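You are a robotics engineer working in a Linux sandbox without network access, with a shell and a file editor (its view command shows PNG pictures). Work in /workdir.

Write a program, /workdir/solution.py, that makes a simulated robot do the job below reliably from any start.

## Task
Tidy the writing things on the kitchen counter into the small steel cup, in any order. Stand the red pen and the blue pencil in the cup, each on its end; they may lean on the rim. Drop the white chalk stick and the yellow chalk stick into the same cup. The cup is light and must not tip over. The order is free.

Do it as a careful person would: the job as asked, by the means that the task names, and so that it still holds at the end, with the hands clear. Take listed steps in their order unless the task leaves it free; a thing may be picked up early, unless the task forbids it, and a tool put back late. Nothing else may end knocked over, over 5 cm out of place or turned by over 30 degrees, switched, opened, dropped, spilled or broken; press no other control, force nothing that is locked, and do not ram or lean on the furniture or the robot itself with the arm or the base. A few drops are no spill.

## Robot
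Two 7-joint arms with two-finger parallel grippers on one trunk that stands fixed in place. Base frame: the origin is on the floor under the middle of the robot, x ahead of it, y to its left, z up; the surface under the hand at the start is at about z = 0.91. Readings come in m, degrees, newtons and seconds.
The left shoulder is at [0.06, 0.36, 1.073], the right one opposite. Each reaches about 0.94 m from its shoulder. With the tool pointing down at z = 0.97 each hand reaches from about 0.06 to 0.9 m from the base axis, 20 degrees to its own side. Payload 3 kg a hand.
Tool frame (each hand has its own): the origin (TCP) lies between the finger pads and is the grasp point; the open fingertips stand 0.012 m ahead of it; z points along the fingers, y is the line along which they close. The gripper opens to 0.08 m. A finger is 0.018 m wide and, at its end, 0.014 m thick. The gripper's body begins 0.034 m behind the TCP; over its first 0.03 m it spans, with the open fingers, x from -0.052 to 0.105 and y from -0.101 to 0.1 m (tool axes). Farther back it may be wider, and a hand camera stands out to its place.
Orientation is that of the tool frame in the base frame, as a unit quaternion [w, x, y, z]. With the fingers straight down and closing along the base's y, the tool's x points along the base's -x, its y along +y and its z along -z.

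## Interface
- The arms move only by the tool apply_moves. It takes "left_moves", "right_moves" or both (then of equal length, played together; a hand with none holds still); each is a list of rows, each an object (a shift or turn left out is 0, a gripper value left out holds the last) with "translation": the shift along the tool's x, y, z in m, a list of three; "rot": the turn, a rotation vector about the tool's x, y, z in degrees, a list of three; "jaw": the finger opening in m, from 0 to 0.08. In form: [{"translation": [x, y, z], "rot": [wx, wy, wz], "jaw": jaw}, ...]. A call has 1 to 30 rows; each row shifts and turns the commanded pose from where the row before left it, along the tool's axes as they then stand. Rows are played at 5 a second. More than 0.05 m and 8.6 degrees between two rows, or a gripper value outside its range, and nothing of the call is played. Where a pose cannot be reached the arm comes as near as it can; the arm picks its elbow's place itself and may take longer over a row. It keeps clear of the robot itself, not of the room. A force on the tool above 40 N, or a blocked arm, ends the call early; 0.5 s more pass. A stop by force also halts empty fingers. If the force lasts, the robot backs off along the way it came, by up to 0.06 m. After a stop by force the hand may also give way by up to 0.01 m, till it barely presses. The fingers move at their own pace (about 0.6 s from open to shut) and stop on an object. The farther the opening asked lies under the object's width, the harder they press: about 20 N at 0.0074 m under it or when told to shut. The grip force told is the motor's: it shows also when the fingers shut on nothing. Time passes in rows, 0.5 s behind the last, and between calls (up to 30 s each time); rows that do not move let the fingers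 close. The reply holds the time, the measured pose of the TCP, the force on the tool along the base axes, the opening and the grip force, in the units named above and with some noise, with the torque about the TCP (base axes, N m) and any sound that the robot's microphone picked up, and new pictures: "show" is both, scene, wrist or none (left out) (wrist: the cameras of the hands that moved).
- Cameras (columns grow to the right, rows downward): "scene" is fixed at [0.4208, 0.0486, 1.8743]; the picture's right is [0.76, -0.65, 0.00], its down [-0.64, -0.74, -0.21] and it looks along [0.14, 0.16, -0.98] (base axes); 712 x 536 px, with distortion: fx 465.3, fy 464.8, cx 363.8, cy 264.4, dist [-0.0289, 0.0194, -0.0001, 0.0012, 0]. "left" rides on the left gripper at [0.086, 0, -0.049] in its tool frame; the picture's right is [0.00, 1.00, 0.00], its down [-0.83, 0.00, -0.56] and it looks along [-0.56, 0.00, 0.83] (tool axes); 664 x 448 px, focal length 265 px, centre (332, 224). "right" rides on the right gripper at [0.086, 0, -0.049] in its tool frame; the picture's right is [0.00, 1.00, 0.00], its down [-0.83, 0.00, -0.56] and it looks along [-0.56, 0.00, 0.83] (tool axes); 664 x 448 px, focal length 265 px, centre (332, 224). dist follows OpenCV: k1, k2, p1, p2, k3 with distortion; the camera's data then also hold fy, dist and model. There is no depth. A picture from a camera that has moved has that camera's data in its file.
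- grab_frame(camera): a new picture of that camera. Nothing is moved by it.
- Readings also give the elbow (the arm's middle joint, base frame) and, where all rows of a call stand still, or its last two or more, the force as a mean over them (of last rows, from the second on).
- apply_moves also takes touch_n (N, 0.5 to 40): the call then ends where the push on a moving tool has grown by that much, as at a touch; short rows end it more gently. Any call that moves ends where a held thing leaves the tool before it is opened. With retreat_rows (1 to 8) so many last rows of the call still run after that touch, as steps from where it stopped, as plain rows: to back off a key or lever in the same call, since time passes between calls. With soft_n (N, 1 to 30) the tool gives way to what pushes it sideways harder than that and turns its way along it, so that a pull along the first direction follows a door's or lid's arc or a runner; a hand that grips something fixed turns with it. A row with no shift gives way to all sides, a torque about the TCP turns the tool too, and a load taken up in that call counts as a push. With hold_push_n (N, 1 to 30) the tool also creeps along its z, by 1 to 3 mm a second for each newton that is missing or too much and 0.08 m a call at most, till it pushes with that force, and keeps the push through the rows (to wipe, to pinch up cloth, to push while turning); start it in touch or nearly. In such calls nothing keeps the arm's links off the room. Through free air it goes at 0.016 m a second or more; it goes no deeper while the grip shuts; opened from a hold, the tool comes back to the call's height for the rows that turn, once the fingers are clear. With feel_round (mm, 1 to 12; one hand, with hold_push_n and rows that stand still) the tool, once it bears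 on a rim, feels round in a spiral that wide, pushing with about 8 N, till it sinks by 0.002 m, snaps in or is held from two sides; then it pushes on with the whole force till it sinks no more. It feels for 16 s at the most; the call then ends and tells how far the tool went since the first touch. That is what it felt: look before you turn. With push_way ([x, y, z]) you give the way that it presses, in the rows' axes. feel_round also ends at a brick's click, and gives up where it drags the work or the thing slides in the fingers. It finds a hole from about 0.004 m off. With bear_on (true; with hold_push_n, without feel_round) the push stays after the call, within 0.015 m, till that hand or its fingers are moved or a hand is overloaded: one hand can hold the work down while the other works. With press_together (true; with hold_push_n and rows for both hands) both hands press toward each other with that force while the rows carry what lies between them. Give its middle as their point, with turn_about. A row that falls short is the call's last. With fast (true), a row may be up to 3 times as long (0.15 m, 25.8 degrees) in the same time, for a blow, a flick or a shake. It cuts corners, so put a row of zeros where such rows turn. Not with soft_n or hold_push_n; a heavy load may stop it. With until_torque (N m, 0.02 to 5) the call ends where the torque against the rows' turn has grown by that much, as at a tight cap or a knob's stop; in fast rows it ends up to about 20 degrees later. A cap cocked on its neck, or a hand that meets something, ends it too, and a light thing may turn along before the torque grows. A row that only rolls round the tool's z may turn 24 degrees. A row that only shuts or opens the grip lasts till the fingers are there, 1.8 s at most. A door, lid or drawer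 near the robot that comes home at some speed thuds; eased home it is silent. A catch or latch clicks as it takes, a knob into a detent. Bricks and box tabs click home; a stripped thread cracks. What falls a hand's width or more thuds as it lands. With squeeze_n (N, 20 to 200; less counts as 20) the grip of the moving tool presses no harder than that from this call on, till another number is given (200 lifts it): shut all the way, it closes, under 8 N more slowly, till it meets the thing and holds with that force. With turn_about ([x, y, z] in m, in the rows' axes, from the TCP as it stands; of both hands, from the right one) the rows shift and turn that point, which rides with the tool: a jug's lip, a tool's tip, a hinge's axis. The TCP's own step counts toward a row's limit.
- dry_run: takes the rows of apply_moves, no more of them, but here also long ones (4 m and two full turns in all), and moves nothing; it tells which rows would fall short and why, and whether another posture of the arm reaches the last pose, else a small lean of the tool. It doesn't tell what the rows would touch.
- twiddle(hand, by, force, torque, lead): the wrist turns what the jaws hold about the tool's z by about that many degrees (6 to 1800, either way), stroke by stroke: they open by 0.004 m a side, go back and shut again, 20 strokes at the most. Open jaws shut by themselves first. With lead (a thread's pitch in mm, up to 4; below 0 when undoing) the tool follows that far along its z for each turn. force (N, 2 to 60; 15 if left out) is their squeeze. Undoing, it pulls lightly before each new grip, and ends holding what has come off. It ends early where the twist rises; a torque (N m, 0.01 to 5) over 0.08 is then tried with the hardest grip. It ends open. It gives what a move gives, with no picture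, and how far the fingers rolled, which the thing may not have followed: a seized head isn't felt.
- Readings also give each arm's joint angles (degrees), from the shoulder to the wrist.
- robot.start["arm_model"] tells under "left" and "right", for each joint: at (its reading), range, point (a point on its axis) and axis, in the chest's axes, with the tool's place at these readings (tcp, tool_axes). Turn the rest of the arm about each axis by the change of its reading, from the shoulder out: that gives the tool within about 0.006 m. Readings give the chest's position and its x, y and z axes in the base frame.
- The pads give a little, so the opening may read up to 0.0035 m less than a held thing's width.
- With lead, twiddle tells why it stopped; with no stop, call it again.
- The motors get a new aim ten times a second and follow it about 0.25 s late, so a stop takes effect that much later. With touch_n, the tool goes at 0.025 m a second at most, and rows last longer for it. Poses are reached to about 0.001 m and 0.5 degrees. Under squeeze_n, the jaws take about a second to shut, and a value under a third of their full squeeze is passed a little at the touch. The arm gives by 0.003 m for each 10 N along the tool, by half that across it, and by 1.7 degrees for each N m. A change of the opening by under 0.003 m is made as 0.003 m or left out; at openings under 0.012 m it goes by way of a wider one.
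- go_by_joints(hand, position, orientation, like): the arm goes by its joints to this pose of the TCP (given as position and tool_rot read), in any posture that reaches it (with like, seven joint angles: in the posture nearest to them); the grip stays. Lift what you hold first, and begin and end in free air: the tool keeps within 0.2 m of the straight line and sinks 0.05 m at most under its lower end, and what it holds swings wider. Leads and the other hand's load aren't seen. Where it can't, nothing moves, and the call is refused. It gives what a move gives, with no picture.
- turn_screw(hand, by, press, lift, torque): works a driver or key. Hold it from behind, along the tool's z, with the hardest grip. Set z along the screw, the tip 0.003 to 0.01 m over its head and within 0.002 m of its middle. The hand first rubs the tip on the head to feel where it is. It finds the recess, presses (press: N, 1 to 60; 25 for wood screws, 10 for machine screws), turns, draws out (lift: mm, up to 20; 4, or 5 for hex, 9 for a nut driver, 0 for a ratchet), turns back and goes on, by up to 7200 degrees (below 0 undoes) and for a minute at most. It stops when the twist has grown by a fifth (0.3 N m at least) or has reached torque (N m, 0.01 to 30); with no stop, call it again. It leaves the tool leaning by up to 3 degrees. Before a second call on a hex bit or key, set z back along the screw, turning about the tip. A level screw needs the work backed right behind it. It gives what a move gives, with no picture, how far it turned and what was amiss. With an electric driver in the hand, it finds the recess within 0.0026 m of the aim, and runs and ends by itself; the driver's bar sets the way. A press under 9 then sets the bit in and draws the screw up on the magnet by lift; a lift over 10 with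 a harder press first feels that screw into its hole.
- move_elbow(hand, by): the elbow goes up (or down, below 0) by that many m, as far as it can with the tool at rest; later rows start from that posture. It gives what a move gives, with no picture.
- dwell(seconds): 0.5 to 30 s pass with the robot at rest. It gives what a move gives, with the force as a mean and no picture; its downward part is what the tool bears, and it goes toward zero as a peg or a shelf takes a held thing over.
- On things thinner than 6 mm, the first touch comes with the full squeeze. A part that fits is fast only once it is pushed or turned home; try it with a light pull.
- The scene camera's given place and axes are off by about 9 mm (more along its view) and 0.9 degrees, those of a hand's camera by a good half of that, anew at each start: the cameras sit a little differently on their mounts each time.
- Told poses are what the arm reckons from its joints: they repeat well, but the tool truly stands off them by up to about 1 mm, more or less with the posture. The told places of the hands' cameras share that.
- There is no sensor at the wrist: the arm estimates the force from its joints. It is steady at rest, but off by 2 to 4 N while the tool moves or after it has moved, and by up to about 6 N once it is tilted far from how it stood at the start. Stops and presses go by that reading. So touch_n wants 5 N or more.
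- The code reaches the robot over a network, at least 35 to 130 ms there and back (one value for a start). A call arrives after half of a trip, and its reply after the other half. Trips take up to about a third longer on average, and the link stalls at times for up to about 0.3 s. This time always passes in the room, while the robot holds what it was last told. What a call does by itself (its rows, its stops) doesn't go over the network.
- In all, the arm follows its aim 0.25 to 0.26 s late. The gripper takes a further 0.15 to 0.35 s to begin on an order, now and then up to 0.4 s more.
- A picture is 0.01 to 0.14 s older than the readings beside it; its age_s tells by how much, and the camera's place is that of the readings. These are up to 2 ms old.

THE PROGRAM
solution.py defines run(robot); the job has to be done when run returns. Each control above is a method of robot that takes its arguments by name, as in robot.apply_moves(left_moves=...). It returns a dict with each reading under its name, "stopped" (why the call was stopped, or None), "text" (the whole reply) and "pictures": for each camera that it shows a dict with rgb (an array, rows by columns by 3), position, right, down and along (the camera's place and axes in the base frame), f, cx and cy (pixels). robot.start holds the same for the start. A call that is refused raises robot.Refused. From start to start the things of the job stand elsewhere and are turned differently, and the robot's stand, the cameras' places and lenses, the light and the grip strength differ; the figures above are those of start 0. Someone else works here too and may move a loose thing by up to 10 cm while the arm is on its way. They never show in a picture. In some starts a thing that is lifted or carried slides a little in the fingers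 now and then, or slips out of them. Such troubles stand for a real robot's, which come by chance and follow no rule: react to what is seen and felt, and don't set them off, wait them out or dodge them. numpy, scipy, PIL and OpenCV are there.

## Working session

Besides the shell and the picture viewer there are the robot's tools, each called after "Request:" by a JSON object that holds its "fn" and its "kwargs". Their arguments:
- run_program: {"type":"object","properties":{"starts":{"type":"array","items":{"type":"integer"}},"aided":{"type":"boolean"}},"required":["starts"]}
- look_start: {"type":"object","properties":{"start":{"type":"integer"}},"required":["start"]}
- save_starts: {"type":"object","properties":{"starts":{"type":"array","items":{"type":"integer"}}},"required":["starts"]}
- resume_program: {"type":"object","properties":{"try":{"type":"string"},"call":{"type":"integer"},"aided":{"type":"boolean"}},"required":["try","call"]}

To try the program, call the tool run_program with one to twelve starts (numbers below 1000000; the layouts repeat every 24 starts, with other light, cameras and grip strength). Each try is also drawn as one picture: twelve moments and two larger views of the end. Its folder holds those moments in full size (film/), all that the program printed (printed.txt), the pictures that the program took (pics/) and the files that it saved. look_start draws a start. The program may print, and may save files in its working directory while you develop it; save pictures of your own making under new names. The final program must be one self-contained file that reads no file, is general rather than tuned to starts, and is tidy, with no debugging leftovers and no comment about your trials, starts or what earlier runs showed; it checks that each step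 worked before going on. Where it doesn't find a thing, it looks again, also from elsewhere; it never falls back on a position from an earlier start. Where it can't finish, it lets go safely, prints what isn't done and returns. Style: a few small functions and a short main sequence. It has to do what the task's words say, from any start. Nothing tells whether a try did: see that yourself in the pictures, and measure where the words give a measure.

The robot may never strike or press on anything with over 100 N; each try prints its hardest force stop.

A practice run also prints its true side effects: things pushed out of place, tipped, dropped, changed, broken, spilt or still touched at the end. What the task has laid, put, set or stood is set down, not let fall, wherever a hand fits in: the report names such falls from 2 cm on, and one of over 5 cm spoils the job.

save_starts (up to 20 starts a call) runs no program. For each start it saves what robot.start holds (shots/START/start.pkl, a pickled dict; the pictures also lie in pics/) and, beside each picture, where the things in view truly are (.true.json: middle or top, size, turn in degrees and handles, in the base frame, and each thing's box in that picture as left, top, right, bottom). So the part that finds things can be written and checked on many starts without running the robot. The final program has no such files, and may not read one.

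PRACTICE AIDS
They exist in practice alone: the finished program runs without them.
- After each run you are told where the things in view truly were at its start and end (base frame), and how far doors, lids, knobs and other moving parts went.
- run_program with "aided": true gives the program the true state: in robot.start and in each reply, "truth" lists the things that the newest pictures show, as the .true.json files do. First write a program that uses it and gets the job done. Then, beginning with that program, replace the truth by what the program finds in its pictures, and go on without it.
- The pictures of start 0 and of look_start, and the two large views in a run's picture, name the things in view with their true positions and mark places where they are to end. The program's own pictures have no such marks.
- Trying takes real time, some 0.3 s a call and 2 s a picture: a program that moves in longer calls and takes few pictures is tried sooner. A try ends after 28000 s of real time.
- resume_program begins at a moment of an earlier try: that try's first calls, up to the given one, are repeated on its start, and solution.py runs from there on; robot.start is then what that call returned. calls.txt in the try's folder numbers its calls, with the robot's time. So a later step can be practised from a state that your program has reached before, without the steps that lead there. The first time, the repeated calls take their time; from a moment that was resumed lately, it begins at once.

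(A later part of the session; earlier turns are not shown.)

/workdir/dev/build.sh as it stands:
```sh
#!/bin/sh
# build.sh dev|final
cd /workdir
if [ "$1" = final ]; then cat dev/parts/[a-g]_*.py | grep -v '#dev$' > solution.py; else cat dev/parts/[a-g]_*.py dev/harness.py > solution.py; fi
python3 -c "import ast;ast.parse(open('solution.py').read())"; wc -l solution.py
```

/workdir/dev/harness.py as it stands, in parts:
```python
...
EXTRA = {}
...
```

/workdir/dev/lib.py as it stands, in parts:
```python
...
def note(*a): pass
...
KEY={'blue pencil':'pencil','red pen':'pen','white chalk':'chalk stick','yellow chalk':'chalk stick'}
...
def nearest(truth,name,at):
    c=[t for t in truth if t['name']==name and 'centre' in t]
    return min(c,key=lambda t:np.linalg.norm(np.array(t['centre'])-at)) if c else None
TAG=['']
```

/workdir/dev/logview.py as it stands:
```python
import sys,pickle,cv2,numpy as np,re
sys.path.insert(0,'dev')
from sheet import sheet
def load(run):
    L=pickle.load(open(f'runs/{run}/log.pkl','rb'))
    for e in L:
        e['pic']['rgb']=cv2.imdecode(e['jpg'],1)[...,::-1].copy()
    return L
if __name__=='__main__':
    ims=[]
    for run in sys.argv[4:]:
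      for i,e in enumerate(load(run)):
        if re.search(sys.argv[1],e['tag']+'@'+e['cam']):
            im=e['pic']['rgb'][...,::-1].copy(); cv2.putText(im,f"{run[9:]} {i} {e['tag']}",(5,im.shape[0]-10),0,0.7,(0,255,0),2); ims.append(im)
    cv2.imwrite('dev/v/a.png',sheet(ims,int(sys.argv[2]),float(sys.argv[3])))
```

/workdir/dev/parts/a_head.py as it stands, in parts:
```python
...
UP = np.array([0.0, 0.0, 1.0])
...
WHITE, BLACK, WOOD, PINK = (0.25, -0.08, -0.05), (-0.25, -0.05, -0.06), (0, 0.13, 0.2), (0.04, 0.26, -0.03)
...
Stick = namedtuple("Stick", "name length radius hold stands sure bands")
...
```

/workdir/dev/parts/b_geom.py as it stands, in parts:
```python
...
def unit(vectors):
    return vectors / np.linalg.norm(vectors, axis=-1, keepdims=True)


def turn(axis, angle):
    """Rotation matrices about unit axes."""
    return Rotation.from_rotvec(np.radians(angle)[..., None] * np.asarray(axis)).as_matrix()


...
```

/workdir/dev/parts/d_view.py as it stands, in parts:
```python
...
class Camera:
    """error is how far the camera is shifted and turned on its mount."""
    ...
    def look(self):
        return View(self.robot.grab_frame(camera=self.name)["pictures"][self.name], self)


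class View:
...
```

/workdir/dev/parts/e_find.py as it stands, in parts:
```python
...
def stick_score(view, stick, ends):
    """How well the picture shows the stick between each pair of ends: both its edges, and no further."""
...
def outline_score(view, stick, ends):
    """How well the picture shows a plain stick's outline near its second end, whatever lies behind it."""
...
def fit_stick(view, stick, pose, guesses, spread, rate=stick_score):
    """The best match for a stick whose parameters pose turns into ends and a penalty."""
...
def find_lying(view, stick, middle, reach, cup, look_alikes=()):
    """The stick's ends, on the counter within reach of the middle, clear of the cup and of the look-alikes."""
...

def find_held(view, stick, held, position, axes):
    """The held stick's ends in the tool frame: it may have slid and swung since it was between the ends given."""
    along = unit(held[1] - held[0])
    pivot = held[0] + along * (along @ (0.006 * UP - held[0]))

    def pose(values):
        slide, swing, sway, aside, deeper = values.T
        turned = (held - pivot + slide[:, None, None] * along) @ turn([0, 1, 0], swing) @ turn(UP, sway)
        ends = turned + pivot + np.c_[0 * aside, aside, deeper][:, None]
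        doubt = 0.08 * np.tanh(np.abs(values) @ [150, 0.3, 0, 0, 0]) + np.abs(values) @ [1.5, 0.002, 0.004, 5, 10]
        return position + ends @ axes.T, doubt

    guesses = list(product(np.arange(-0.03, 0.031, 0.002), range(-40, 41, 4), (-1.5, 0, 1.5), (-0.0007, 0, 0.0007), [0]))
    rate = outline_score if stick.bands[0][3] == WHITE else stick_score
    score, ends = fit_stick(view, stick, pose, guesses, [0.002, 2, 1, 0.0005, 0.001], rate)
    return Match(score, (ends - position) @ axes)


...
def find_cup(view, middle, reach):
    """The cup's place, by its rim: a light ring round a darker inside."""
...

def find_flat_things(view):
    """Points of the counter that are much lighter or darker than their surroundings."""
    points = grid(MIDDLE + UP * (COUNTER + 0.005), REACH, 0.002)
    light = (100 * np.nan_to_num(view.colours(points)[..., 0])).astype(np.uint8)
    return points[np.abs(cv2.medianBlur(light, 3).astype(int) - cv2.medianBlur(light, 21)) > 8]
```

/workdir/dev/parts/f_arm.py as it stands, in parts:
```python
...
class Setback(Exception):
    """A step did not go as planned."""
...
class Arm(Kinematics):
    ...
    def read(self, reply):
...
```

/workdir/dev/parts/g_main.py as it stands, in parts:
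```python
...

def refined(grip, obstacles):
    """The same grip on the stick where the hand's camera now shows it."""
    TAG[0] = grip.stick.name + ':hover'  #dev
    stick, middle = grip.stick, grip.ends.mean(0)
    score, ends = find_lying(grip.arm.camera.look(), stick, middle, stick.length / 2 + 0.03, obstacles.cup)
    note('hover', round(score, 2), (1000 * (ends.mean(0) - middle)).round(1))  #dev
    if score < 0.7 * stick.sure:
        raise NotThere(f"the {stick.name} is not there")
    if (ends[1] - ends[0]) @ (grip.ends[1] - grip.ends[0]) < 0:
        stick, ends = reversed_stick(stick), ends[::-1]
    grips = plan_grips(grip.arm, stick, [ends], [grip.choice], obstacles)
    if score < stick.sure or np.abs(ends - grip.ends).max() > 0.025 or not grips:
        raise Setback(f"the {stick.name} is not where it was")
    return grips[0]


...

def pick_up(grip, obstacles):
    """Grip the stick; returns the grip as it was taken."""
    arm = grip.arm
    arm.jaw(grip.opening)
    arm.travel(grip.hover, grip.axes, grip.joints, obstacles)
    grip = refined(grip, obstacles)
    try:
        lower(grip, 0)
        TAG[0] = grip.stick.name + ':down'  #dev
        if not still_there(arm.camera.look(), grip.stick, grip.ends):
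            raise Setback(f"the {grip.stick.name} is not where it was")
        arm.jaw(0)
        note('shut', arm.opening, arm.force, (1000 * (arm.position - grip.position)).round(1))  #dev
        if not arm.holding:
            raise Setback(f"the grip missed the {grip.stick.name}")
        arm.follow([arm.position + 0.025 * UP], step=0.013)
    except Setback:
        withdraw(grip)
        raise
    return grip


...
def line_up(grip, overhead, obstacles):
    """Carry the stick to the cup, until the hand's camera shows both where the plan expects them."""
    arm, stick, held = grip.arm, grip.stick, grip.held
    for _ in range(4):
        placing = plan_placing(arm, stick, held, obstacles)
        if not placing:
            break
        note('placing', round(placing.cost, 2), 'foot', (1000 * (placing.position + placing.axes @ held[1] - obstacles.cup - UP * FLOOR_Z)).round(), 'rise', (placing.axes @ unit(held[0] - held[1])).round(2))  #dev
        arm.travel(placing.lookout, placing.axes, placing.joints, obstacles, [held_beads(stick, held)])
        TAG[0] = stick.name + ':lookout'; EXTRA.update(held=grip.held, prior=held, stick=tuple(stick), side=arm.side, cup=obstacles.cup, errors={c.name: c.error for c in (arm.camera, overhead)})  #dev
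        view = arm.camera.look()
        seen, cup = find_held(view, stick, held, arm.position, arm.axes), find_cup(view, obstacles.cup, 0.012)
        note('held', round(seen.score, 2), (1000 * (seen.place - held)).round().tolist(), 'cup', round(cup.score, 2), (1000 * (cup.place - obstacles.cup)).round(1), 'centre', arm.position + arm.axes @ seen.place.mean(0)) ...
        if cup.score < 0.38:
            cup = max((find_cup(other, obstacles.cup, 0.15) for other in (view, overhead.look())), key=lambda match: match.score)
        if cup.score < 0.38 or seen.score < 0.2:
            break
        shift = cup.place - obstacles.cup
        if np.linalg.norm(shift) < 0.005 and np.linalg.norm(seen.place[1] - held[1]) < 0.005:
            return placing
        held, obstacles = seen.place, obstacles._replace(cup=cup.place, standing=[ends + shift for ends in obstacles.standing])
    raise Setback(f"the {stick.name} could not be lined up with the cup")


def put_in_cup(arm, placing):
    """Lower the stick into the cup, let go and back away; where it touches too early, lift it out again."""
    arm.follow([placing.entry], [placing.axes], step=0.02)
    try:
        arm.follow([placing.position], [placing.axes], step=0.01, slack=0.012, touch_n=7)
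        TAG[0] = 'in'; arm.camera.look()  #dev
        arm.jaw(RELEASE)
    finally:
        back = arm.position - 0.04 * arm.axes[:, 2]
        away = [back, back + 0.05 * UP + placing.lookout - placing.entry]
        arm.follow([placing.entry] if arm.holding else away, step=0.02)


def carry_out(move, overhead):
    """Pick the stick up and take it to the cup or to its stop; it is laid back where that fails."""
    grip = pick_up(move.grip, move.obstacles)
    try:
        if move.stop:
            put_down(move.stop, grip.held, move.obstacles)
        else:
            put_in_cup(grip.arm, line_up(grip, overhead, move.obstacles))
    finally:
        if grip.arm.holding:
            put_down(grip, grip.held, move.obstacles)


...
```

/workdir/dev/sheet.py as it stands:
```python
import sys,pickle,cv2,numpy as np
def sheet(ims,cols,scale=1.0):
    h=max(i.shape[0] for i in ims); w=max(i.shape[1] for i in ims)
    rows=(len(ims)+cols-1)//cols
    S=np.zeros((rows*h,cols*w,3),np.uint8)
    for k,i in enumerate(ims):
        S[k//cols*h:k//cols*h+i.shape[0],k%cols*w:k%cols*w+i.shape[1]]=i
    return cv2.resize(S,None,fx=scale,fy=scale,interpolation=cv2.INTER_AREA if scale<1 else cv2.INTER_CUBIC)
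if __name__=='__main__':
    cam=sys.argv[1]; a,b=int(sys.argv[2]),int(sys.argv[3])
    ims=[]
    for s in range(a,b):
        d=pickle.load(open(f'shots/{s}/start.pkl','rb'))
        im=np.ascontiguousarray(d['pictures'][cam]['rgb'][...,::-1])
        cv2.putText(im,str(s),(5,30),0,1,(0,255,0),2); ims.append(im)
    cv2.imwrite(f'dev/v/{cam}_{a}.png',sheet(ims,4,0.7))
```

```bash
cd /workdir; ls dev/parts; cp -r dev/parts dev/parts_013; python3 - <<'E'
import glob
def sub(old,new):
    hits=[f for f in glob.glob('/workdir/dev/parts/*.py') if old in open(f).read()]
    assert len(hits)==1,(old,hits)
    s=open(hits[0]).read(); assert s.count(old)==1; open(hits[0],'w').write(s.replace(old,new))

# held stick: hand camera and overhead camera together
sub('''def find_held(view, stick, held, position, axes):
    """The held stick's ends in the tool frame: it may have slid and swung since it was between the ends given."""
''','''def find_held(close_up, above, stick, held, position, axes):
    """The held stick's ends in the tool frame: it may have slid and swung since it was between the ends given."""
''')
sub('''    guesses = list(product(np.arange(-0.03, 0.031, 0.002), range(-40, 41, 4), (-1.5, 0, 1.5), (-0.0007, 0, 0.0007), [0]))
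    rate = outline_score if stick.bands[0][3] == WHITE else stick_score
    score, ends = fit_stick(view, stick, pose, guesses, [0.002, 2, 1, 0.0005, 0.001], rate)
''','''    def rate(view, stick, ends):
        # A swing runs along the hand camera's line of sight, so it shows better from above.
        if stick.bands[0][3] == WHITE:
            return outline_score(view, stick, ends)
        return stick_score(view, stick, ends) + ABOVE * np.maximum(0, stick_score(above, stick, ends))

    guesses = list(product(np.arange(-0.03, 0.031, 0.002), range(-40, 41, 4), (-1.5, 0, 1.5), (-0.0007, 0, 0.0007), [0]))
    score, ends = fit_stick(close_up, stick, pose, guesses, [0.002, 2, 1, 0.0005, 0.001], rate)
''')
sub('''def find_flat_things(view):''','''def find_cup_again(views, cup, reach):
    return max((find_cup(view, cup, reach) for view in views), key=lambda match: match.score)


ABOVE = 0.5


def find_flat_things(view):''')
sub('''def refined(grip, obstacles):
    """The same grip on the stick where the hand's camera now shows it."""
    TAG[0] = grip.stick.name + ':hover'  #dev
    stick, middle = grip.stick, grip.ends.mean(0)
    score, ends = find_lying(grip.arm.camera.look(), stick, middle, stick.length / 2 + 0.03, obstacles.cup)
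''','''def check_cup(views, cup):
    """It is a setback if the cup shows up away from its place."""
    score, place = find_cup_again(views, cup, 0.12)
    note('checkcup', round(score, 2), (1000 * (place - cup)).round(1))  #dev
    if score > 0.48 and np.linalg.norm(place - cup) > 0.01:
        raise Setback("the cup is not where it was")


def refined(grip, view, obstacles):
    """The same grip on the stick where the hand's camera now shows it."""
    stick, middle = grip.stick, grip.ends.mean(0)
    score, ends = find_lying(view, stick, middle, stick.length / 2 + 0.03, obstacles.cup)
''')
sub('''def pick_up(grip, obstacles):''','''def pick_up(grip, overhead, obstacles):''')
sub('''    grip = refined(grip, obstacles)
''','''    TAG[0] = grip.stick.name + ':hover'; EXTRA.update(cup=obstacles.cup, errors={c.name: c.error for c in (arm.camera, overhead)})  #dev
    view = arm.camera.look()
    check_cup([view, overhead.look()], obstacles.cup)
    grip = refined(grip, view, obstacles)
''')
sub('''        view = arm.camera.look()
        seen, cup = find_held(view, stick, held, arm.position, arm.axes), find_cup(view, obstacles.cup, 0.012)
''','''        both = arm.camera.look(), overhead.look()
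        seen, cup = find_held(*both, stick, held, arm.position, arm.axes), find_cup_again(both, obstacles.cup, 0.012)
''')
sub('''            cup = max((find_cup(other, obstacles.cup, 0.15) for other in (view, overhead.look())), key=lambda match: match.score)
''','''            cup = find_cup_again(both, obstacles.cup, 0.15)
''')
sub('''def put_in_cup(arm, placing):''','''def put_in_cup(arm, placing, overhead, cup):''')
sub('''        TAG[0] = 'in'; arm.camera.look()  #dev
''','''        TAG[0] = 'in'  #dev
        check_cup([overhead.look()], cup)
''')
sub('''            return placing
''','''            return placing, cup.place
''')
sub('''    grip = pick_up(move.grip, move.obstacles)
''','''    grip = pick_up(move.grip, overhead, move.obstacles)
''')
sub('''            put_in_cup(grip.arm, line_up(grip, overhead, move.obstacles))
''','''            placing, cup = line_up(grip, overhead, move.obstacles)
            put_in_cup(grip.arm, placing, overhead, cup)
''')
E
dev/build.sh dev
cat > dev/t_hov.py <<'E'
exec(open('/workdir/dev/lib.py').read())
import re
for run in sys.argv[1:]:
    L=load(run); errs={}
    for e in L:
        if 'errors' in e.get('extra',{}): errs.update(e['extra']['errors'])
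    cups=[(int(m[1]),np.array(m[2].split(),float)) for m in re.finditer(r'\[(\d+) t=\d+\] cup \[([^\]]*)\]',open(f'runs/{run}/notes.txt').read())]
    out=[]
    for i,e in enumerate(L):
        if e['tag'].endswith(('hover','lookout')) and e['cam'] in errs:
            cup=[c for k,c in cups if k<=i][-1]
            c=Camera(None,e['cam']); c.error=errs[e['cam']]
            m=find_cup(View(e['pic'],c),cup,0.12); d=1000*np.linalg.norm(m.place-cup)
            out.append(f"{e['tag'].split(':')[1][0]}{m.score:.2f}"+(f"!{d:.0f}" if d>5 else ''))
    print(run,*out,flush=True)
E
timeout 500 python3 dev/t_hov.py $(ls runs | grep -E '^(010|013)_')
```

```text
a_head.py
b_geom.py
c_plan.py
d_view.py
e_find.py
f_arm.py
g_main.py
1010 solution.py
010_start18 h0.84 l0.69 h0.12!122 l0.64 h0.00!170 l0.64 h0.00!170 l0.64
010_start23 h0.19!87 l0.69 h0.00!170 l0.60 h0.48 l0.58 h0.20!145 l0.58
010_start24 h0.17!115 l0.76 h0.28!69 l0.73 h0.12!151 l0.60 h0.00!170 l0.59
010_start25 h0.00!170 h0.18!108 h0.21!94 l0.70 h0.73 l0.67 h0.16!145 l0.62 h0.65 l0.60
010_start26 h0.00!170 l0.69 h0.31!79 l0.60 h0.22!61 l0.53 h0.22!110 l0.60
010_start27 h0.00!170 l0.68 h0.21!111 l0.60 h0.14!158 l0.51 h0.89 l0.49
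010_start28 h0.00!170 l0.70 h0.24!89 l0.66 l0.74 h0.26!65 l0.69 h0.18!139 l0.49
010_start29 h0.00!170 l0.69 h0.79 l0.49 h0.80 l0.51 h0.03!177 l0.58
010_start30 h0.30!118 l0.70 h0.00!170 h0.00!170 l0.56 h0.92 l0.63 h0.00!170 l0.61
010_start31 h0.00!170 l0.72 h0.28!43 l0.61 h0.78 l0.72 h0.81 l0.72
010_start32 h0.13!133 l0.77 h0.25!83 l0.65 h0.22!91 l0.64 h0.24!76 l0.60
010_start33 h0.21!100 l0.76 h0.19!165 l0.65 h0.24!56 h0.27!59 l0.69 h0.16!94 l0.62 h0.00!170
013_start106 h0.00!170 h0.09!164 l0.73 h0.88 l0.73 h0.00!170 l0.67 h0.96 l0.61
013_start107 h0.10!111 l0.66 h0.00!170 h0.00!170 l0.64 h0.00!170 l0.67 h0.16!115 l0.46
013_start108 h0.16!144 l0.67 h0.21!68 l0.64 h0.00!170 l0.52 h0.79 l0.61
013_start109 h0.00!170 l0.65 h0.12!116 l0.59 h0.25 l0.63 h0.00!170 l0.59
013_start110 h0.00!170 h0.10!152 l0.73 h0.42 l0.43 l0.26!73 l0.85 h0.40 l0.52 h0.79 l0.52 h0.82 l0.67
013_start111 h0.22!81 h0.25!76 l0.65 h0.00!170 l0.54 h0.28!62 l0.56 h0.31!104 l0.54
013_start112 h0.25!125 l0.67 h0.00!170 h0.00!170 l0.74 h0.83 h0.59 l0.63 h0.14!151 l0.48
013_start113 h0.82!60 h0.22!121 l0.79 h0.72 h0.72 l0.67 h0.18!128 l0.64 h0.24!72 l0.62
013_start115 h0.00!170 l0.65 h0.13!162 h0.18!95 l0.65 h0.17!95 h0.55 l0.68 h0.28!89 h0.28!98 l0.61
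013_start116 h0.00!170 l0.73 h0.72 l0.55 h0.06!156 h0.22!79 l0.60 h0.21!69 l0.54
013_start117 h0.00!170 l0.74 h0.00!170 l0.67 h0.00!170 h0.00!170 l0.68 h0.00!170 h0.23!93 l0.64
013_start118 h0.79 l0.72 h0.12!138 h0.26!84 l0.69 h0.86 l0.60 h0.85 l0.61
```

```bash
cd /workdir; python3 - <<'E'
import glob
def sub(old,new):
    hits=[f for f in glob.glob('/workdir/dev/parts/*.py') if old in open(f).read()]
    assert len(hits)==1,(old,hits)
    s=open(hits[0]).read(); assert s.count(old)==1; open(hits[0],'w').write(s.replace(old,new))
sub('''def find_cup_again(views, cup, reach):
    return max((find_cup(view, cup, reach) for view in views), key=lambda match: match.score)
''','''def find_cup_again(views, cup):
    """The best match in any of the views, as far round the cup's last place as it may have been moved."""
    return max((find_cup(view, cup, 0.12) for view in views), key=lambda match: match.score)
''')
sub("find_cup_again(views, cup, 0.12)","find_cup_again(views, cup)")
sub("find_cup_again(both, obstacles.cup, 0.012)","find_cup_again(both, obstacles.cup)")
sub('''        if cup.score < 0.38:
            cup = find_cup_again(both, obstacles.cup, 0.15)
''','')
E
dev/build.sh dev
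```

```text
1009 solution.py
```

Request:
{"fn": "run_program", "kwargs": {"starts": [200,201,202,203,204,205,206,207,208,209,210,211], "aided": true}}

```text
start 200: the program ran to its end; ended at 271 s after 115 calls; force stops 0; side effects: none; picture: runs/014_start200/film.png
truly, at the start (base frame, m): pen middle [0.624, 0.216, 0.915], turned 24.0 degrees; grinder cup top [0.82, 0.051, 0.914], turned -81.0 degrees; pencil middle [0.793, -0.212, 0.914], turned 42.0 degrees; chalk stick middle [0.63, -0.063, 0.915], turned 18.0 degrees; grounds cup middle [0.82, 0.051, 0.948], turned -81.0 degrees; chalk stick middle [0.626, -0.169, 0.915], turned 33.0 degrees; teaspoon middle [0.623, -0.3, 0.914], turned -90.0 degrees
truly, at the end (base frame, m): pen middle [0.833, 0.069, 0.973], turned 6.0 degrees; grinder cup top [0.821, 0.051, 0.914], turned -81.0 degrees; pencil middle [0.844, 0.06, 0.979], turned -159.0 degrees; chalk stick middle [0.824, 0.041, 0.951], turned -27.0 degrees; grounds cup middle [0.821, 0.051, 0.948], turned -81.0 degrees; chalk stick middle [0.826, 0.047, 0.94], turned 136.0 degrees
truly, parts that move: kitchen towel drawer slides from 0 (shut) to 413 (open) mm: -0 at the start, -0 to -0 on the way, -0 at the end; silverware drawer slides from 0 (shut) to 413 (open) mm: 0 at the start, 0 to 0 on the way, 0 at the end
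Looking again: the stick slipped out of the right hand.
The pen, the pencil and both chalk sticks are in the cup.

start 201: the program ran to its end; ended at 225 s after 104 calls; force stops 0; side effects: none; picture: runs/014_start201/film.png
truly, at the start (base frame, m): pen middle [0.535, 0.267, 0.915], turned 27.0 degrees; grinder cup top [0.793, 0.099, 0.914], turned 174.0 degrees; pencil middle [0.61, -0.118, 0.914], turned -15.0 degrees; chalk stick middle [0.526, 0.014, 0.915], turned -143.0 degrees; grounds cup middle [0.793, 0.099, 0.948], turned 174.0 degrees; chalk stick middle [0.803, -0.082, 0.915], turned 174.0 degrees; teaspoon middle [0.731, -0.25, 0.914], turned -90.0 degrees
truly, at the end (base frame, m): pen middle [0.808, 0.1, 0.97], turned 25.0 degrees; grinder cup top [0.794, 0.099, 0.914], turned 174.0 degrees; pencil middle [0.817, 0.113, 0.98], turned 24.0 degrees; chalk stick middle [0.783, 0.106, 0.95], turned -135.0 degrees; grounds cup middle [0.794, 0.099, 0.948], turned 174.0 degrees; chalk stick middle [0.811, 0.088, 0.95], turned -58.0 degrees
truly, parts that move: kitchen towel drawer slides from 0 (shut) to 413 (open) mm: -0 at the start, -0 to -0 on the way, -0 at the end; silverware drawer slides from 0 (shut) to 413 (open) mm: 0 at the start, 0 to 0 on the way, 0 at the end
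The pen, the pencil and both chalk sticks are in the cup.

start 202: the program ran to its end; ended at 232 s after 102 calls; force stops 0; side effects: none; picture: runs/014_start202/film.png
truly, at the start (base frame, m): pen middle [0.677, 0.179, 0.915], turned -39.0 degrees; grinder cup top [0.623, 0.022, 0.914], turned 158.0 degrees; pencil middle [0.477, -0.262, 0.914], turned -108.0 degrees; chalk stick middle [0.519, -0.079, 0.915], turned 142.0 degrees; grounds cup middle [0.623, 0.022, 0.948], turned 158.0 degrees; chalk stick middle [0.657, -0.324, 0.915], turned 135.0 degrees; teaspoon middle [0.7, -0.471, 0.914], turned -90.0 degrees
truly, at the end (base frame, m): pen middle [0.639, 0.022, 0.968], turned -15.0 degrees; grinder cup top [0.624, 0.022, 0.914], turned 158.0 degrees; pencil middle [0.647, 0.011, 0.98], turned 166.0 degrees; chalk stick middle [0.635, 0.038, 0.948], turned -129.0 degrees; grounds cup middle [0.624, 0.022, 0.948], turned 158.0 degrees; chalk stick middle [0.605, 0.021, 0.947], turned 146.0 degrees
truly, parts that move: kitchen towel drawer slides from 0 (shut) to 413 (open) mm: -0 at the start, -0 to -0 on the way, -0 at the end; silverware drawer slides from 0 (shut) to 413 (open) mm: 0 at the start, 0 to 0 on the way, 0 at the end
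The pen, the pencil and both chalk sticks are in the cup.

start 203: the program ran to its end; ended at 250 s after 114 calls; force stops 0; side effects: none; picture: runs/014_start203/film.png
truly, at the start (base frame, m): pen middle [0.55, 0.181, 0.915], turned -156.0 degrees; grinder cup top [0.766, -0.163, 0.914], turned 58.0 degrees; pencil middle [0.499, -0.209, 0.914], turned 150.0 degrees; chalk stick middle [0.668, 0.108, 0.915], turned -54.0 degrees; grounds cup middle [0.766, -0.163, 0.948], turned 58.0 degrees; chalk stick middle [0.528, -0.476, 0.915], turned -74.0 degrees
truly, at the end (base frame, m): pen middle [0.781, -0.17, 0.969], turned -178.0 degrees; grinder cup top [0.766, -0.163, 0.914], turned 58.0 degrees; pencil middle [0.792, -0.162, 0.98], turned -178.0 degrees; chalk stick middle [0.763, -0.153, 0.948], turned -85.0 degrees; grounds cup middle [0.766, -0.163, 0.948], turned 58.0 degrees; chalk stick middle [0.771, -0.147, 0.945], turned -105.0 degrees
truly, parts that move: kitchen towel drawer slides from 0 (shut) to 413 (open) mm: -0 at the start, -0 to -0 on the way, -0 at the end; silverware drawer slides from 0 (shut) to 413 (open) mm: 0 at the start, 0 to 0 on the way, 0 at the end
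The pen, the pencil and both chalk sticks are in the cup.

start 204: the program ran to its end; ended at 234 s after 102 calls; force stops 0; side effects: none; picture: runs/014_start204/film.png
truly, at the start (base frame, m): pen middle [0.615, 0.051, 0.915], turned -125.0 degrees; grinder cup top [0.782, -0.07, 0.914], turned 134.0 degrees; pencil middle [0.58, -0.203, 0.914], turned -131.0 degrees; chalk stick middle [0.75, -0.18, 0.915], turned -15.0 degrees; grounds cup middle [0.782, -0.07, 0.948], turned 134.0 degrees; chalk stick middle [0.47, -0.283, 0.915], turned -53.0 degrees; teaspoon middle [0.7, -0.44, 0.914], turned -90.0 degrees
truly, at the end (base frame, m): pen middle [0.796, -0.077, 0.969], turned -179.0 degrees; grinder cup top [0.782, -0.07, 0.914], turned 134.0 degrees; pencil middle [0.807, -0.069, 0.98], turned 179.0 degrees; chalk stick middle [0.779, -0.054, 0.947], turned 86.0 degrees; grounds cup middle [0.782, -0.07, 0.948], turned 134.0 degrees; chalk stick middle [0.795, -0.055, 0.95], turned -110.0 degrees
truly, parts that move: kitchen towel drawer slides from 0 (shut) to 413 (open) mm: -0 at the start, -0 to -0 on the way, -0 at the end; silverware drawer slides from 0 (shut) to 413 (open) mm: 0 at the start, 0 to 0 on the way, 0 at the end
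The pen, the pencil and both chalk sticks are in the cup.

start 205: the program ran to its end; ended at 233 s after 103 calls; force stops 0; side effects: none; picture: runs/014_start205/film.png
truly, at the start (base frame, m): pen middle [0.726, 0.07, 0.915], turned 64.0 degrees; grinder cup top [0.764, -0.171, 0.914], turned 103.0 degrees; pencil middle [0.711, -0.561, 0.914], turned 155.0 degrees; chalk stick middle [0.55, 0.115, 0.915], turned 118.0 degrees; grounds cup middle [0.764, -0.171, 0.948], turned 103.0 degrees; chalk stick middle [0.598, -0.072, 0.915], turned -179.0 degrees; teaspoon middle [0.7, -0.45, 0.914], turned -90.0 degrees
truly, at the end (base frame, m): pen middle [0.779, -0.174, 0.971], turned -23.0 degrees; grinder cup top [0.764, -0.172, 0.914], turned 103.0 degrees; pencil middle [0.793, -0.171, 0.983], turned -24.0 degrees; chalk stick middle [0.764, -0.188, 0.945], turned 86.0 degrees; grounds cup middle [0.764, -0.172, 0.948], turned 103.0 degrees; chalk stick middle [0.748, -0.167, 0.949], turned -157.0 degrees
truly, parts that move: kitchen towel drawer slides from 0 (shut) to 413 (open) mm: -0 at the start, -0 to -0 on the way, -0 at the end; silverware drawer slides from 0 (shut) to 413 (open) mm: 0 at the start, 0 to 0 on the way, 0 at the end
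The pen, the pencil and both chalk sticks are in the cup.

start 206: the program ran to its end; ended at 235 s after 105 calls; force stops 0; side effects: none; picture: runs/014_start206/film.png
truly, at the start (base frame, m): pen middle [0.692, 0.145, 0.915], turned -28.0 degrees; grinder cup top [0.533, 0.14, 0.914], turned -54.0 degrees; pencil middle [0.674, -0.166, 0.914], turned -107.0 degrees; chalk stick middle [0.541, 0.278, 0.915], turned -1.0 degrees; grounds cup middle [0.533, 0.14, 0.948], turned -54.0 degrees; chalk stick middle [0.431, 0.097, 0.915], turned -130.0 degrees; teaspoon middle [0.65, -0.306, 0.914], turned -90.0 degrees
truly, at the end (base frame, m): pen middle [0.547, 0.148, 0.97], turned 4.0 degrees; grinder cup top [0.533, 0.14, 0.914], turned -54.0 degrees; pencil middle [0.558, 0.141, 0.98], turned -175.0 degrees; chalk stick middle [0.545, 0.127, 0.949], turned -77.0 degrees; grounds cup middle [0.533, 0.14, 0.948], turned -54.0 degrees; chalk stick middle [0.514, 0.138, 0.947], turned -23.0 degrees
truly, parts that move: kitchen towel drawer slides from 0 (shut) to 413 (open) mm: -0 at the start, -0 to -0 on the way, -0 at the end
The pen, the pencil and both chalk sticks are in the cup.

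start 207: the program ran to its end; ended at 232 s after 104 calls; force stops 0; side effects: none; picture: runs/014_start207/film.png
truly, at the start (base frame, m): pen middle [0.755, 0.262, 0.915], turned 130.0 degrees; grinder cup top [0.773, -0.106, 0.914], turned -56.0 degrees; pencil middle [0.563, -0.191, 0.914], turned -38.0 degrees; chalk stick middle [0.594, -0.091, 0.915], turned 113.0 degrees; grounds cup middle [0.773, -0.106, 0.948], turned -56.0 degrees; chalk stick middle [0.666, 0.047, 0.915], turned -23.0 degrees; teaspoon middle [0.66, -0.3, 0.914], turned -90.0 degrees
truly, at the end (base frame, m): pen middle [0.787, -0.106, 0.97], turned 4.0 degrees; grinder cup top [0.773, -0.106, 0.914], turned -56.0 degrees; pencil middle [0.799, -0.097, 0.981], turned 2.0 degrees; chalk stick middle [0.752, -0.11, 0.949], turned -135.0 degrees; grounds cup middle [0.773, -0.106, 0.948], turned -56.0 degrees; chalk stick middle [0.786, -0.118, 0.95], turned 8.0 degrees
truly, parts that move: kitchen towel drawer slides from 0 (shut) to 413 (open) mm: -0 at the start, -0 to -0 on the way, -0 at the end; silverware drawer slides from 0 (shut) to 413 (open) mm: 0 at the start, 0 to 0 on the way, 0 at the end
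The pen, the pencil and both chalk sticks are in the cup.

start 208: the program ran to its end; ended at 250 s after 116 calls; force stops 0; side effects: none; picture: runs/014_start208/film.png
truly, at the start (base frame, m): pen middle [0.511, 0.196, 0.915], turned -82.0 degrees; grinder cup top [0.756, -0.356, 0.914], turned -73.0 degrees; pencil middle [0.532, -0.531, 0.914], turned -57.0 degrees; chalk stick middle [0.819, -0.123, 0.915], turned 15.0 degrees; grounds cup middle [0.756, -0.356, 0.948], turned -73.0 degrees; chalk stick middle [0.634, -0.214, 0.915], turned -22.0 degrees; teaspoon middle [0.7, -0.449, 0.914], turned -90.0 degrees
truly, at the end (base frame, m): pen middle [0.771, -0.36, 0.969], turned -15.0 degrees; grinder cup top [0.756, -0.356, 0.914], turned -73.0 degrees; pencil middle [0.784, -0.354, 0.981], turned -17.0 degrees; chalk stick middle [0.766, -0.376, 0.95], turned 125.0 degrees; grounds cup middle [0.756, -0.356, 0.948], turned -73.0 degrees; chalk stick middle [0.758, -0.362, 0.941], turned -50.0 degrees
truly, parts that move: kitchen towel drawer slides from 0 (shut) to 413 (open) mm: -0 at the start, -0 to -0 on the way, -0 at the end; silverware drawer slides from 0 (shut) to 413 (open) mm: 0 at the start, 0 to 0 on the way, 0 at the end
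Looking again: the white chalk is not where it was.
The pen, the pencil and both chalk sticks are in the cup.

start 209: the program ran to its end; ended at 290 s after 132 calls; force stops 0; side effects: none; picture: runs/014_start209/film.png
truly, at the start (base frame, m): pen middle [0.635, 0.066, 0.915], turned -5.0 degrees; grinder cup top [0.542, 0.198, 0.914], turned -89.0 degrees; pencil middle [0.452, -0.213, 0.914], turned 119.0 degrees; chalk stick middle [0.627, 0.244, 0.915], turned 10.0 degrees; grounds cup middle [0.542, 0.198, 0.948], turned -89.0 degrees; chalk stick middle [0.458, -0.081, 0.915], turned -35.0 degrees; teaspoon middle [0.597, -0.3, 0.914], turned -90.0 degrees
truly, at the end (base frame, m): pen middle [0.559, 0.197, 0.97], turned 27.0 degrees; grinder cup top [0.542, 0.198, 0.914], turned -88.0 degrees; pencil middle [0.564, 0.21, 0.979], turned -156.0 degrees; chalk stick middle [0.534, 0.209, 0.949], turned -69.0 degrees; grounds cup middle [0.542, 0.198, 0.948], turned -88.0 degrees; chalk stick middle [0.546, 0.214, 0.949], turned -58.0 degrees
truly, parts that move: kitchen towel drawer slides from 0 (shut) to 413 (open) mm: -0 at the start, -0 to -0 on the way, -0 at the end; silverware drawer slides from 0 (shut) to 413 (open) mm: 0 at the start, 0 to 0 on the way, 0 at the end
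Looking again: the white chalk is not where it was.
The pen, the pencil and both chalk sticks are in the cup.

start 210: the program ran to its end; ended at 229 s after 104 calls; force stops 0; side effects: none; picture: runs/014_start210/film.png
truly, at the start (base frame, m): pen middle [0.664, 0.079, 0.915], turned 137.0 degrees; grinder cup top [0.788, -0.137, 0.914], turned 83.0 degrees; pencil middle [0.641, -0.071, 0.914], turned -148.0 degrees; chalk stick middle [0.478, 0.085, 0.915], turned -86.0 degrees; grounds cup middle [0.788, -0.137, 0.948], turned 83.0 degrees; chalk stick middle [0.472, -0.228, 0.915], turned -95.0 degrees; teaspoon middle [0.7, -0.334, 0.914], turned -90.0 degrees
truly, at the end (base frame, m): pen middle [0.796, -0.157, 0.972], turned -19.0 degrees; grinder cup top [0.788, -0.137, 0.914], turned 83.0 degrees; pencil middle [0.815, -0.147, 0.981], turned -41.0 degrees; chalk stick middle [0.777, -0.14, 0.949], turned -150.0 degrees; grounds cup middle [0.788, -0.137, 0.948], turned 83.0 degrees; chalk stick middle [0.786, -0.134, 0.947], turned -73.0 degrees
truly, parts that move: kitchen towel drawer slides from 0 (shut) to 413 (open) mm: -0 at the start, -0 to -0 on the way, -0 at the end; silverware drawer slides from 0 (shut) to 413 (open) mm: 0 at the start, 0 to 0 on the way, 0 at the end
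The pen, the pencil and both chalk sticks are in the cup.

start 211: the program ran to its end; ended at 289 s after 123 calls; force stops 0; side effects: none; picture: runs/014_start211/film.png
truly, at the start (base frame, m): pen middle [0.707, -0.019, 0.915], turned -175.0 degrees; grinder cup top [0.903, -0.212, 0.914], turned -150.0 degrees; pencil middle [0.659, -0.368, 0.914], turned -167.0 degrees; chalk stick middle [0.933, 0.055, 0.915], turned -56.0 degrees; grounds cup middle [0.903, -0.212, 0.948], turned -150.0 degrees; chalk stick middle [0.743, 0.039, 0.915], turned -64.0 degrees
truly, at the end (base frame, m): pen middle [0.92, -0.206, 0.969], turned -11.0 degrees; grinder cup top [0.903, -0.212, 0.914], turned -150.0 degrees; pencil middle [0.928, -0.216, 0.979], turned 171.0 degrees; chalk stick middle [0.898, -0.221, 0.947], turned 142.0 degrees; grounds cup middle [0.903, -0.212, 0.948], turned -150.0 degrees; chalk stick middle [0.907, -0.227, 0.946], turned 115.0 degrees
truly, parts that move: kitchen towel drawer slides from 0 (shut) to 413 (open) mm: -0 at the start, -0 to -0 on the way, -0 at the end; silverware drawer slides from 0 (shut) to 413 (open) mm: 0 at the start, 0 to 0 on the way, 0 at the end
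The pen, the pencil and both chalk sticks are in the cup.
```

```bash
cd /workdir; cat > dev/t_held3.py <<'E'
exec(open('dev/lib.py').read())
def cases(runs):
    for run in runs:
        L=load(run)
        for i,e in enumerate(L):
            if e['tag'].endswith('lookout') and e['cam']!='scene' and L[i+1]['cam']=='scene':
                x=e['extra']; st=Stick(*x['stick']); vs=[]
                for f in L[i:i+2]:
                    cam=Camera(None,f['cam']); cam.error=x['errors'][f['cam']]; vs.append(View(f['pic'],cam))
                w,a,b,c=e['state'][x['side']+'_tool_rot']; axes=Rotation.from_quat([a,b,c,w]).as_matrix(); pos=np.array(e['state'][x['side']+'_position'])
                t=e['truth'] and nearest(e['truth'],KEY[st.name],pos+axes@x['held'].mean(0))
                true=(np.array(t['centre'])-pos)@axes if t else x['held'].mean(0)
                yield dict(run=run,i=i,vs=vs,st=st,held=x['held'],prior=x['prior'],pos=pos,axes=axes,true=true)
if __name__=='__main__':
  res=defaultdict(list)
  for c in cases(sys.argv[1:]):
    if c['st'].name.startswith('white'): continue
    a=unit(c['held'][1]-c['held'][0]); B=np.array([a,[0,1,0],np.cross(a,[0,1,0])])
    piv=c['held'][0]+a*(a@(0.006*UP-c['held'][0]))
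    line=f"{c['run'][9:]} {c['i']} {c['st'].name[:6]} above {stick_score(c['vs'][1],c['st'],(c['pos']+c['held']@c['axes'].T)[None])[0]:.2f} tn {(1000*B@(c['true']-c['held'].mean(0))).round().astype(int)}"
    for ABOVE in (0,0.5):
        line+=' |'
        for sw in (0,-10,10):
            prior=(c['held']-piv)@turn([0,1,0],np.array(float(sw)))+piv
            m=find_held(*c['vs'],c['st'],prior,c['pos'],c['axes'])
            d=1000*B@(m.place.mean(0)-c['true']); res[c['st'].name,ABOVE,sw].append(d)
            line+=f' {d[0]:.0f},{d[2]:.0f}'
    print(line,flush=True)
  for k,v in sorted(res.items()): print(k,np.sqrt(np.mean(np.square(v),0)),np.abs(v).max(0))
E
timeout 570 python3 dev/t_held3.py $(ls runs | grep ^014_); grep -h checkcup runs/014*/notes.txt | awk '{print $4}' | sort -n | head -8 | xargs; grep -h checkcup runs/014*/notes.txt | python3 -c "
import sys,re,numpy as np
for l in sys.stdin:
    v=np.array(l.split('[')[2].strip(']\n').split(),float)
    if np.linalg.norm(v)>3: print(l.strip())"
```

```text
200 15 blue p above 0.01 tn [-1  0  1] | 0,-1 0,-0 9,4 | 0,-1 -3,-2 9,4
200 22 red pe above -0.07 tn [ 3 -1  0] | -1,-0 -4,-6 -2,-1 | -1,-0 -4,-6 -2,-1
200 29 yellow above -0.02 tn [ 1 -1  1] | -2,-2 -3,-6 -0,3 | -2,-2 -3,-6 -0,3
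201 11 blue p above 0.04 tn [-1  0  0] | 1,1 2,-0 7,4 | 2,0 2,-0 6,4
201 18 red pe above -0.03 tn [ 3 -1  0] | -1,-0 -3,-5 -3,-1 | -1,-0 -3,-5 -3,-1
201 25 yellow above -0.01 tn [0 1 1] | -0,-1 -2,-6 -0,3 | -0,-1 -2,-6 -0,3
202 11 blue p above 0.17 tn [-1 -1  1] | 2,-0 5,1 11,4 | 2,-0 -0,-2 0,-1
202 18 red pe above 0.14 tn [ 3 -1  0] | -1,0 -3,-4 -3,-2 | -0,0 -4,-5 -3,-2
202 25 yellow above 0.30 tn [ 0 -1  1] | 0,-1 -2,-6 0,3 | 0,-1 1,-0 0,1
203 12 blue p above -0.00 tn [ 2 -1  0] | -2,0 -0,0 2,2 | -2,0 -0,0 1,1
203 20 red pe above 0.27 tn [-1  1  0] | 2,0 3,2 4,6 | 0,-2 -0,-3 4,6
203 28 yellow above -0.20 tn [ 0 -1  1] | -0,-1 -2,-6 1,4 | -0,-1 -2,-5 6,12
204 11 blue p above -0.04 tn [1 0 0] | -1,-0 2,1 9,4 | -1,-0 2,1 9,4
204 18 red pe above -0.06 tn [-1 -1  0] | -1,0 2,4 3,6 | 0,3 2,4 3,6
204 25 yellow above -0.05 tn [ 0 -1  0] | -1,-0 -3,-3 -1,0 | -1,-1 -3,-3 -1,-0
205 11 blue p above 0.24 tn [0 0 0] | 0,0 4,1 6,5 | 0,0 0,0 1,0
205 18 red pe above 0.10 tn [1 0 0] | 2,-0 -1,-6 2,-0 | 2,0 -1,-5 2,-0
205 25 yellow above -0.01 tn [0 0 0] | 1,-0 -1,-4 0,-1 | 1,-0 -1,-4 0,-1
206 11 blue p above 0.06 tn [1 0 1] | -1,-1 -2,-2 2,1 | -2,-1 -3,-2 -2,-2
206 18 red pe above 0.10 tn [ 6 -1  1] | -3,-3 -6,-3 -2,-5 | -2,-1 -6,-4 -3,-3
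206 25 yellow above 0.53 tn [0 0 0] | -1,-0 -3,-4 0,1 | -1,-0 -0,-0 -1,-0
207 11 blue p above 0.06 tn [ 1 -1  0] | -1,-0 -1,-1 3,1 | -1,-0 2,0 2,0
207 18 red pe above -0.03 tn [ 0 -2  0] | 1,-0 -3,-5 1,0 | 1,-0 -3,-5 1,0
207 25 yellow above -0.03 tn [1 0 0] | 1,-0 -1,-4 1,1 | 1,-0 -1,-4 1,1
208 11 blue p above 0.02 tn [1 0 0] | -1,0 -3,-0 6,4 | -1,0 0,1 0,1
208 18 red pe above -0.08 tn [-1 -2  0] | -1,-0 -1,-6 -1,-0 | -1,-0 -1,-6 -1,-0
208 25 yellow above -0.09 tn [2 1 0] | -2,1 -4,-4 -2,0 | -2,1 -4,-4 -2,0
209 15 blue p above -0.01 tn [2 0 0] | -1,0 1,1 8,4 | -1,0 1,1 8,4
209 22 red pe above -0.02 tn [3 0 1] | 0,-1 -3,-6 0,-1 | 0,-1 -3,-6 0,-1
209 29 yellow above -0.10 tn [1 1 0] | -1,0 -3,-4 1,4 | -1,0 -3,-4 1,4
210 11 blue p above 0.06 tn [-2  0  0] | 2,0 2,-0 9,5 | 2,0 2,-0 2,1
210 18 red pe above -0.06 tn [ 3 -1  0] | -2,1 -3,-4 -1,-1 | -2,1 -3,-4 -1,-1
210 25 yellow above -0.04 tn [0 0 0] | 0,0 -2,-4 3,5 | 0,0 -2,-4 3,5
211 11 blue p above -0.01 tn [1 0 0] | -1,0 -2,-0 1,1 | -1,0 -2,-0 1,1
211 18 red pe above 0.01 tn [ 2 -1  0] | -1,-0 -3,-6 -1,0 | -1,-0 -3,-6 -1,-1
211 25 yellow above 0.06 tn [ 0  0 -1] | -1,0 -2,-4 -0,2 | -1,1 -3,-3 -0,5
('blue pencil', 0, -10) [2.5 0.8 0.9] [5.4 1.7 1.9]
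('blue pencil', 0, 0) [1.2 0.8 0.5] [1.8 1.7 1. ]
('blue pencil', 0, 10) [6.8 0.8 3.5] [10.8  1.9  4.6]
('blue pencil', 0.5, -10) [1.7 0.8 1. ] [3.3 1.7 2.2]
('blue pencil', 0.5, 0) [1.2 0.8 0.5] [1.8 1.6 1.1]
('blue pencil', 0.5, 10) [4.8 0.8 2.4] [8.8 1.8 4.4]
('red pen', 0, -10) [3.  1.5 4.9] [5.5 2.9 6. ]
('red pen', 0, 0) [1.4 1.4 0.9] [2.9 2.7 2.6]
('red pen', 0, 10) [2.1 1.4 3.1] [3.6 2.3 6.4]
('red pen', 0.5, -10) [2.9 1.4 5. ] [5.5 2.5 6. ]
('red pen', 0.5, 0) [1.1 1.3 1.1] [2.2 2.2 2.6]
('red pen', 0.5, 10) [2.2 1.4 2.8] [3.6 2.3 6.4]
('yellow chalk', 0, -10) [2.5 0.9 4.7] [3.7 2.  6.5]
('yellow chalk', 0, 0) [0.8 0.9 0.8] [1.8 2.  1.5]
('yellow chalk', 0, 10) [1.1 0.9 2.6] [2.6 1.9 4.8]
('yellow chalk', 0.5, -10) [2.5 0.9 4.1] [3.7 2.  6.5]
('yellow chalk', 0.5, 0) [0.9 0.9 0.7] [1.8 2.  1.5]
('yellow chalk', 0.5, 10) [1.9 0.9 4.5] [ 5.6  1.9 12.4]
0.2 0.2 0.21 0.22 0.23 0.23 0.23 0.24
[32 t=215] checkcup 0.42 [1.8 2.9 0. ]
[14 t=84] checkcup 0.2 [ -56.3 -111.2    0. ]
[21 t=128] checkcup 0.36 [-113.8 -110.8    0. ]
[28 t=173] checkcup 0.28 [ -21.3 -116.     0. ]
[35 t=215] checkcup 0.25 [ 1.8 -3.6  0. ]
[21 t=131] checkcup 0.48 [-3.  -0.5  0. ]
[19 t=124] checkcup 0.42 [-0.3 -3.2  0. ]
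[31 t=192] checkcup 0.41 [2.5 2.  0. ]
[14 t=86] checkcup 0.33 [-104.9  112.8    0. ]
[21 t=133] checkcup 0.23 [19.2  5.   0. ]
[35 t=224] checkcup 0.33 [-97.2  59.1   0. ]
[28 t=179] checkcup 0.27 [-94.9  19.7   0. ]
[35 t=219] checkcup 0.46 [ 2.5 -2.7  0. ]
[17 t=117] checkcup 0.46 [ 3.8 -1.3  0. ]
[14 t=85] checkcup 0.2 [22. 16.  0.]
[28 t=174] checkcup 0.24 [ 18.2 -17.2   0. ]
[35 t=221] checkcup 0.23 [ 17.6 -17.9   0. ]
[14 t=79] checkcup 0.22 [-41.7  95.4   0. ]
[31 t=187] checkcup 0.31 [70.9 12.6  0. ]
[18 t=121] checkcup 0.34 [ -61.2 -103.7    0. ]
[25 t=164] checkcup 0.41 [-109.7 -110.7    0. ]
[32 t=203] checkcup 0.21 [30.4 11.9  0. ]
[14 t=88] checkcup 0.29 [-105.   102.2    0. ]
[21 t=138] checkcup 0.25 [-102.5  -97.3    0. ]
[28 t=175] checkcup 0.27 [-119.5  -45.4    0. ]
[35 t=218] checkcup 0.42 [ 1.1 -4.7  0. ]
```

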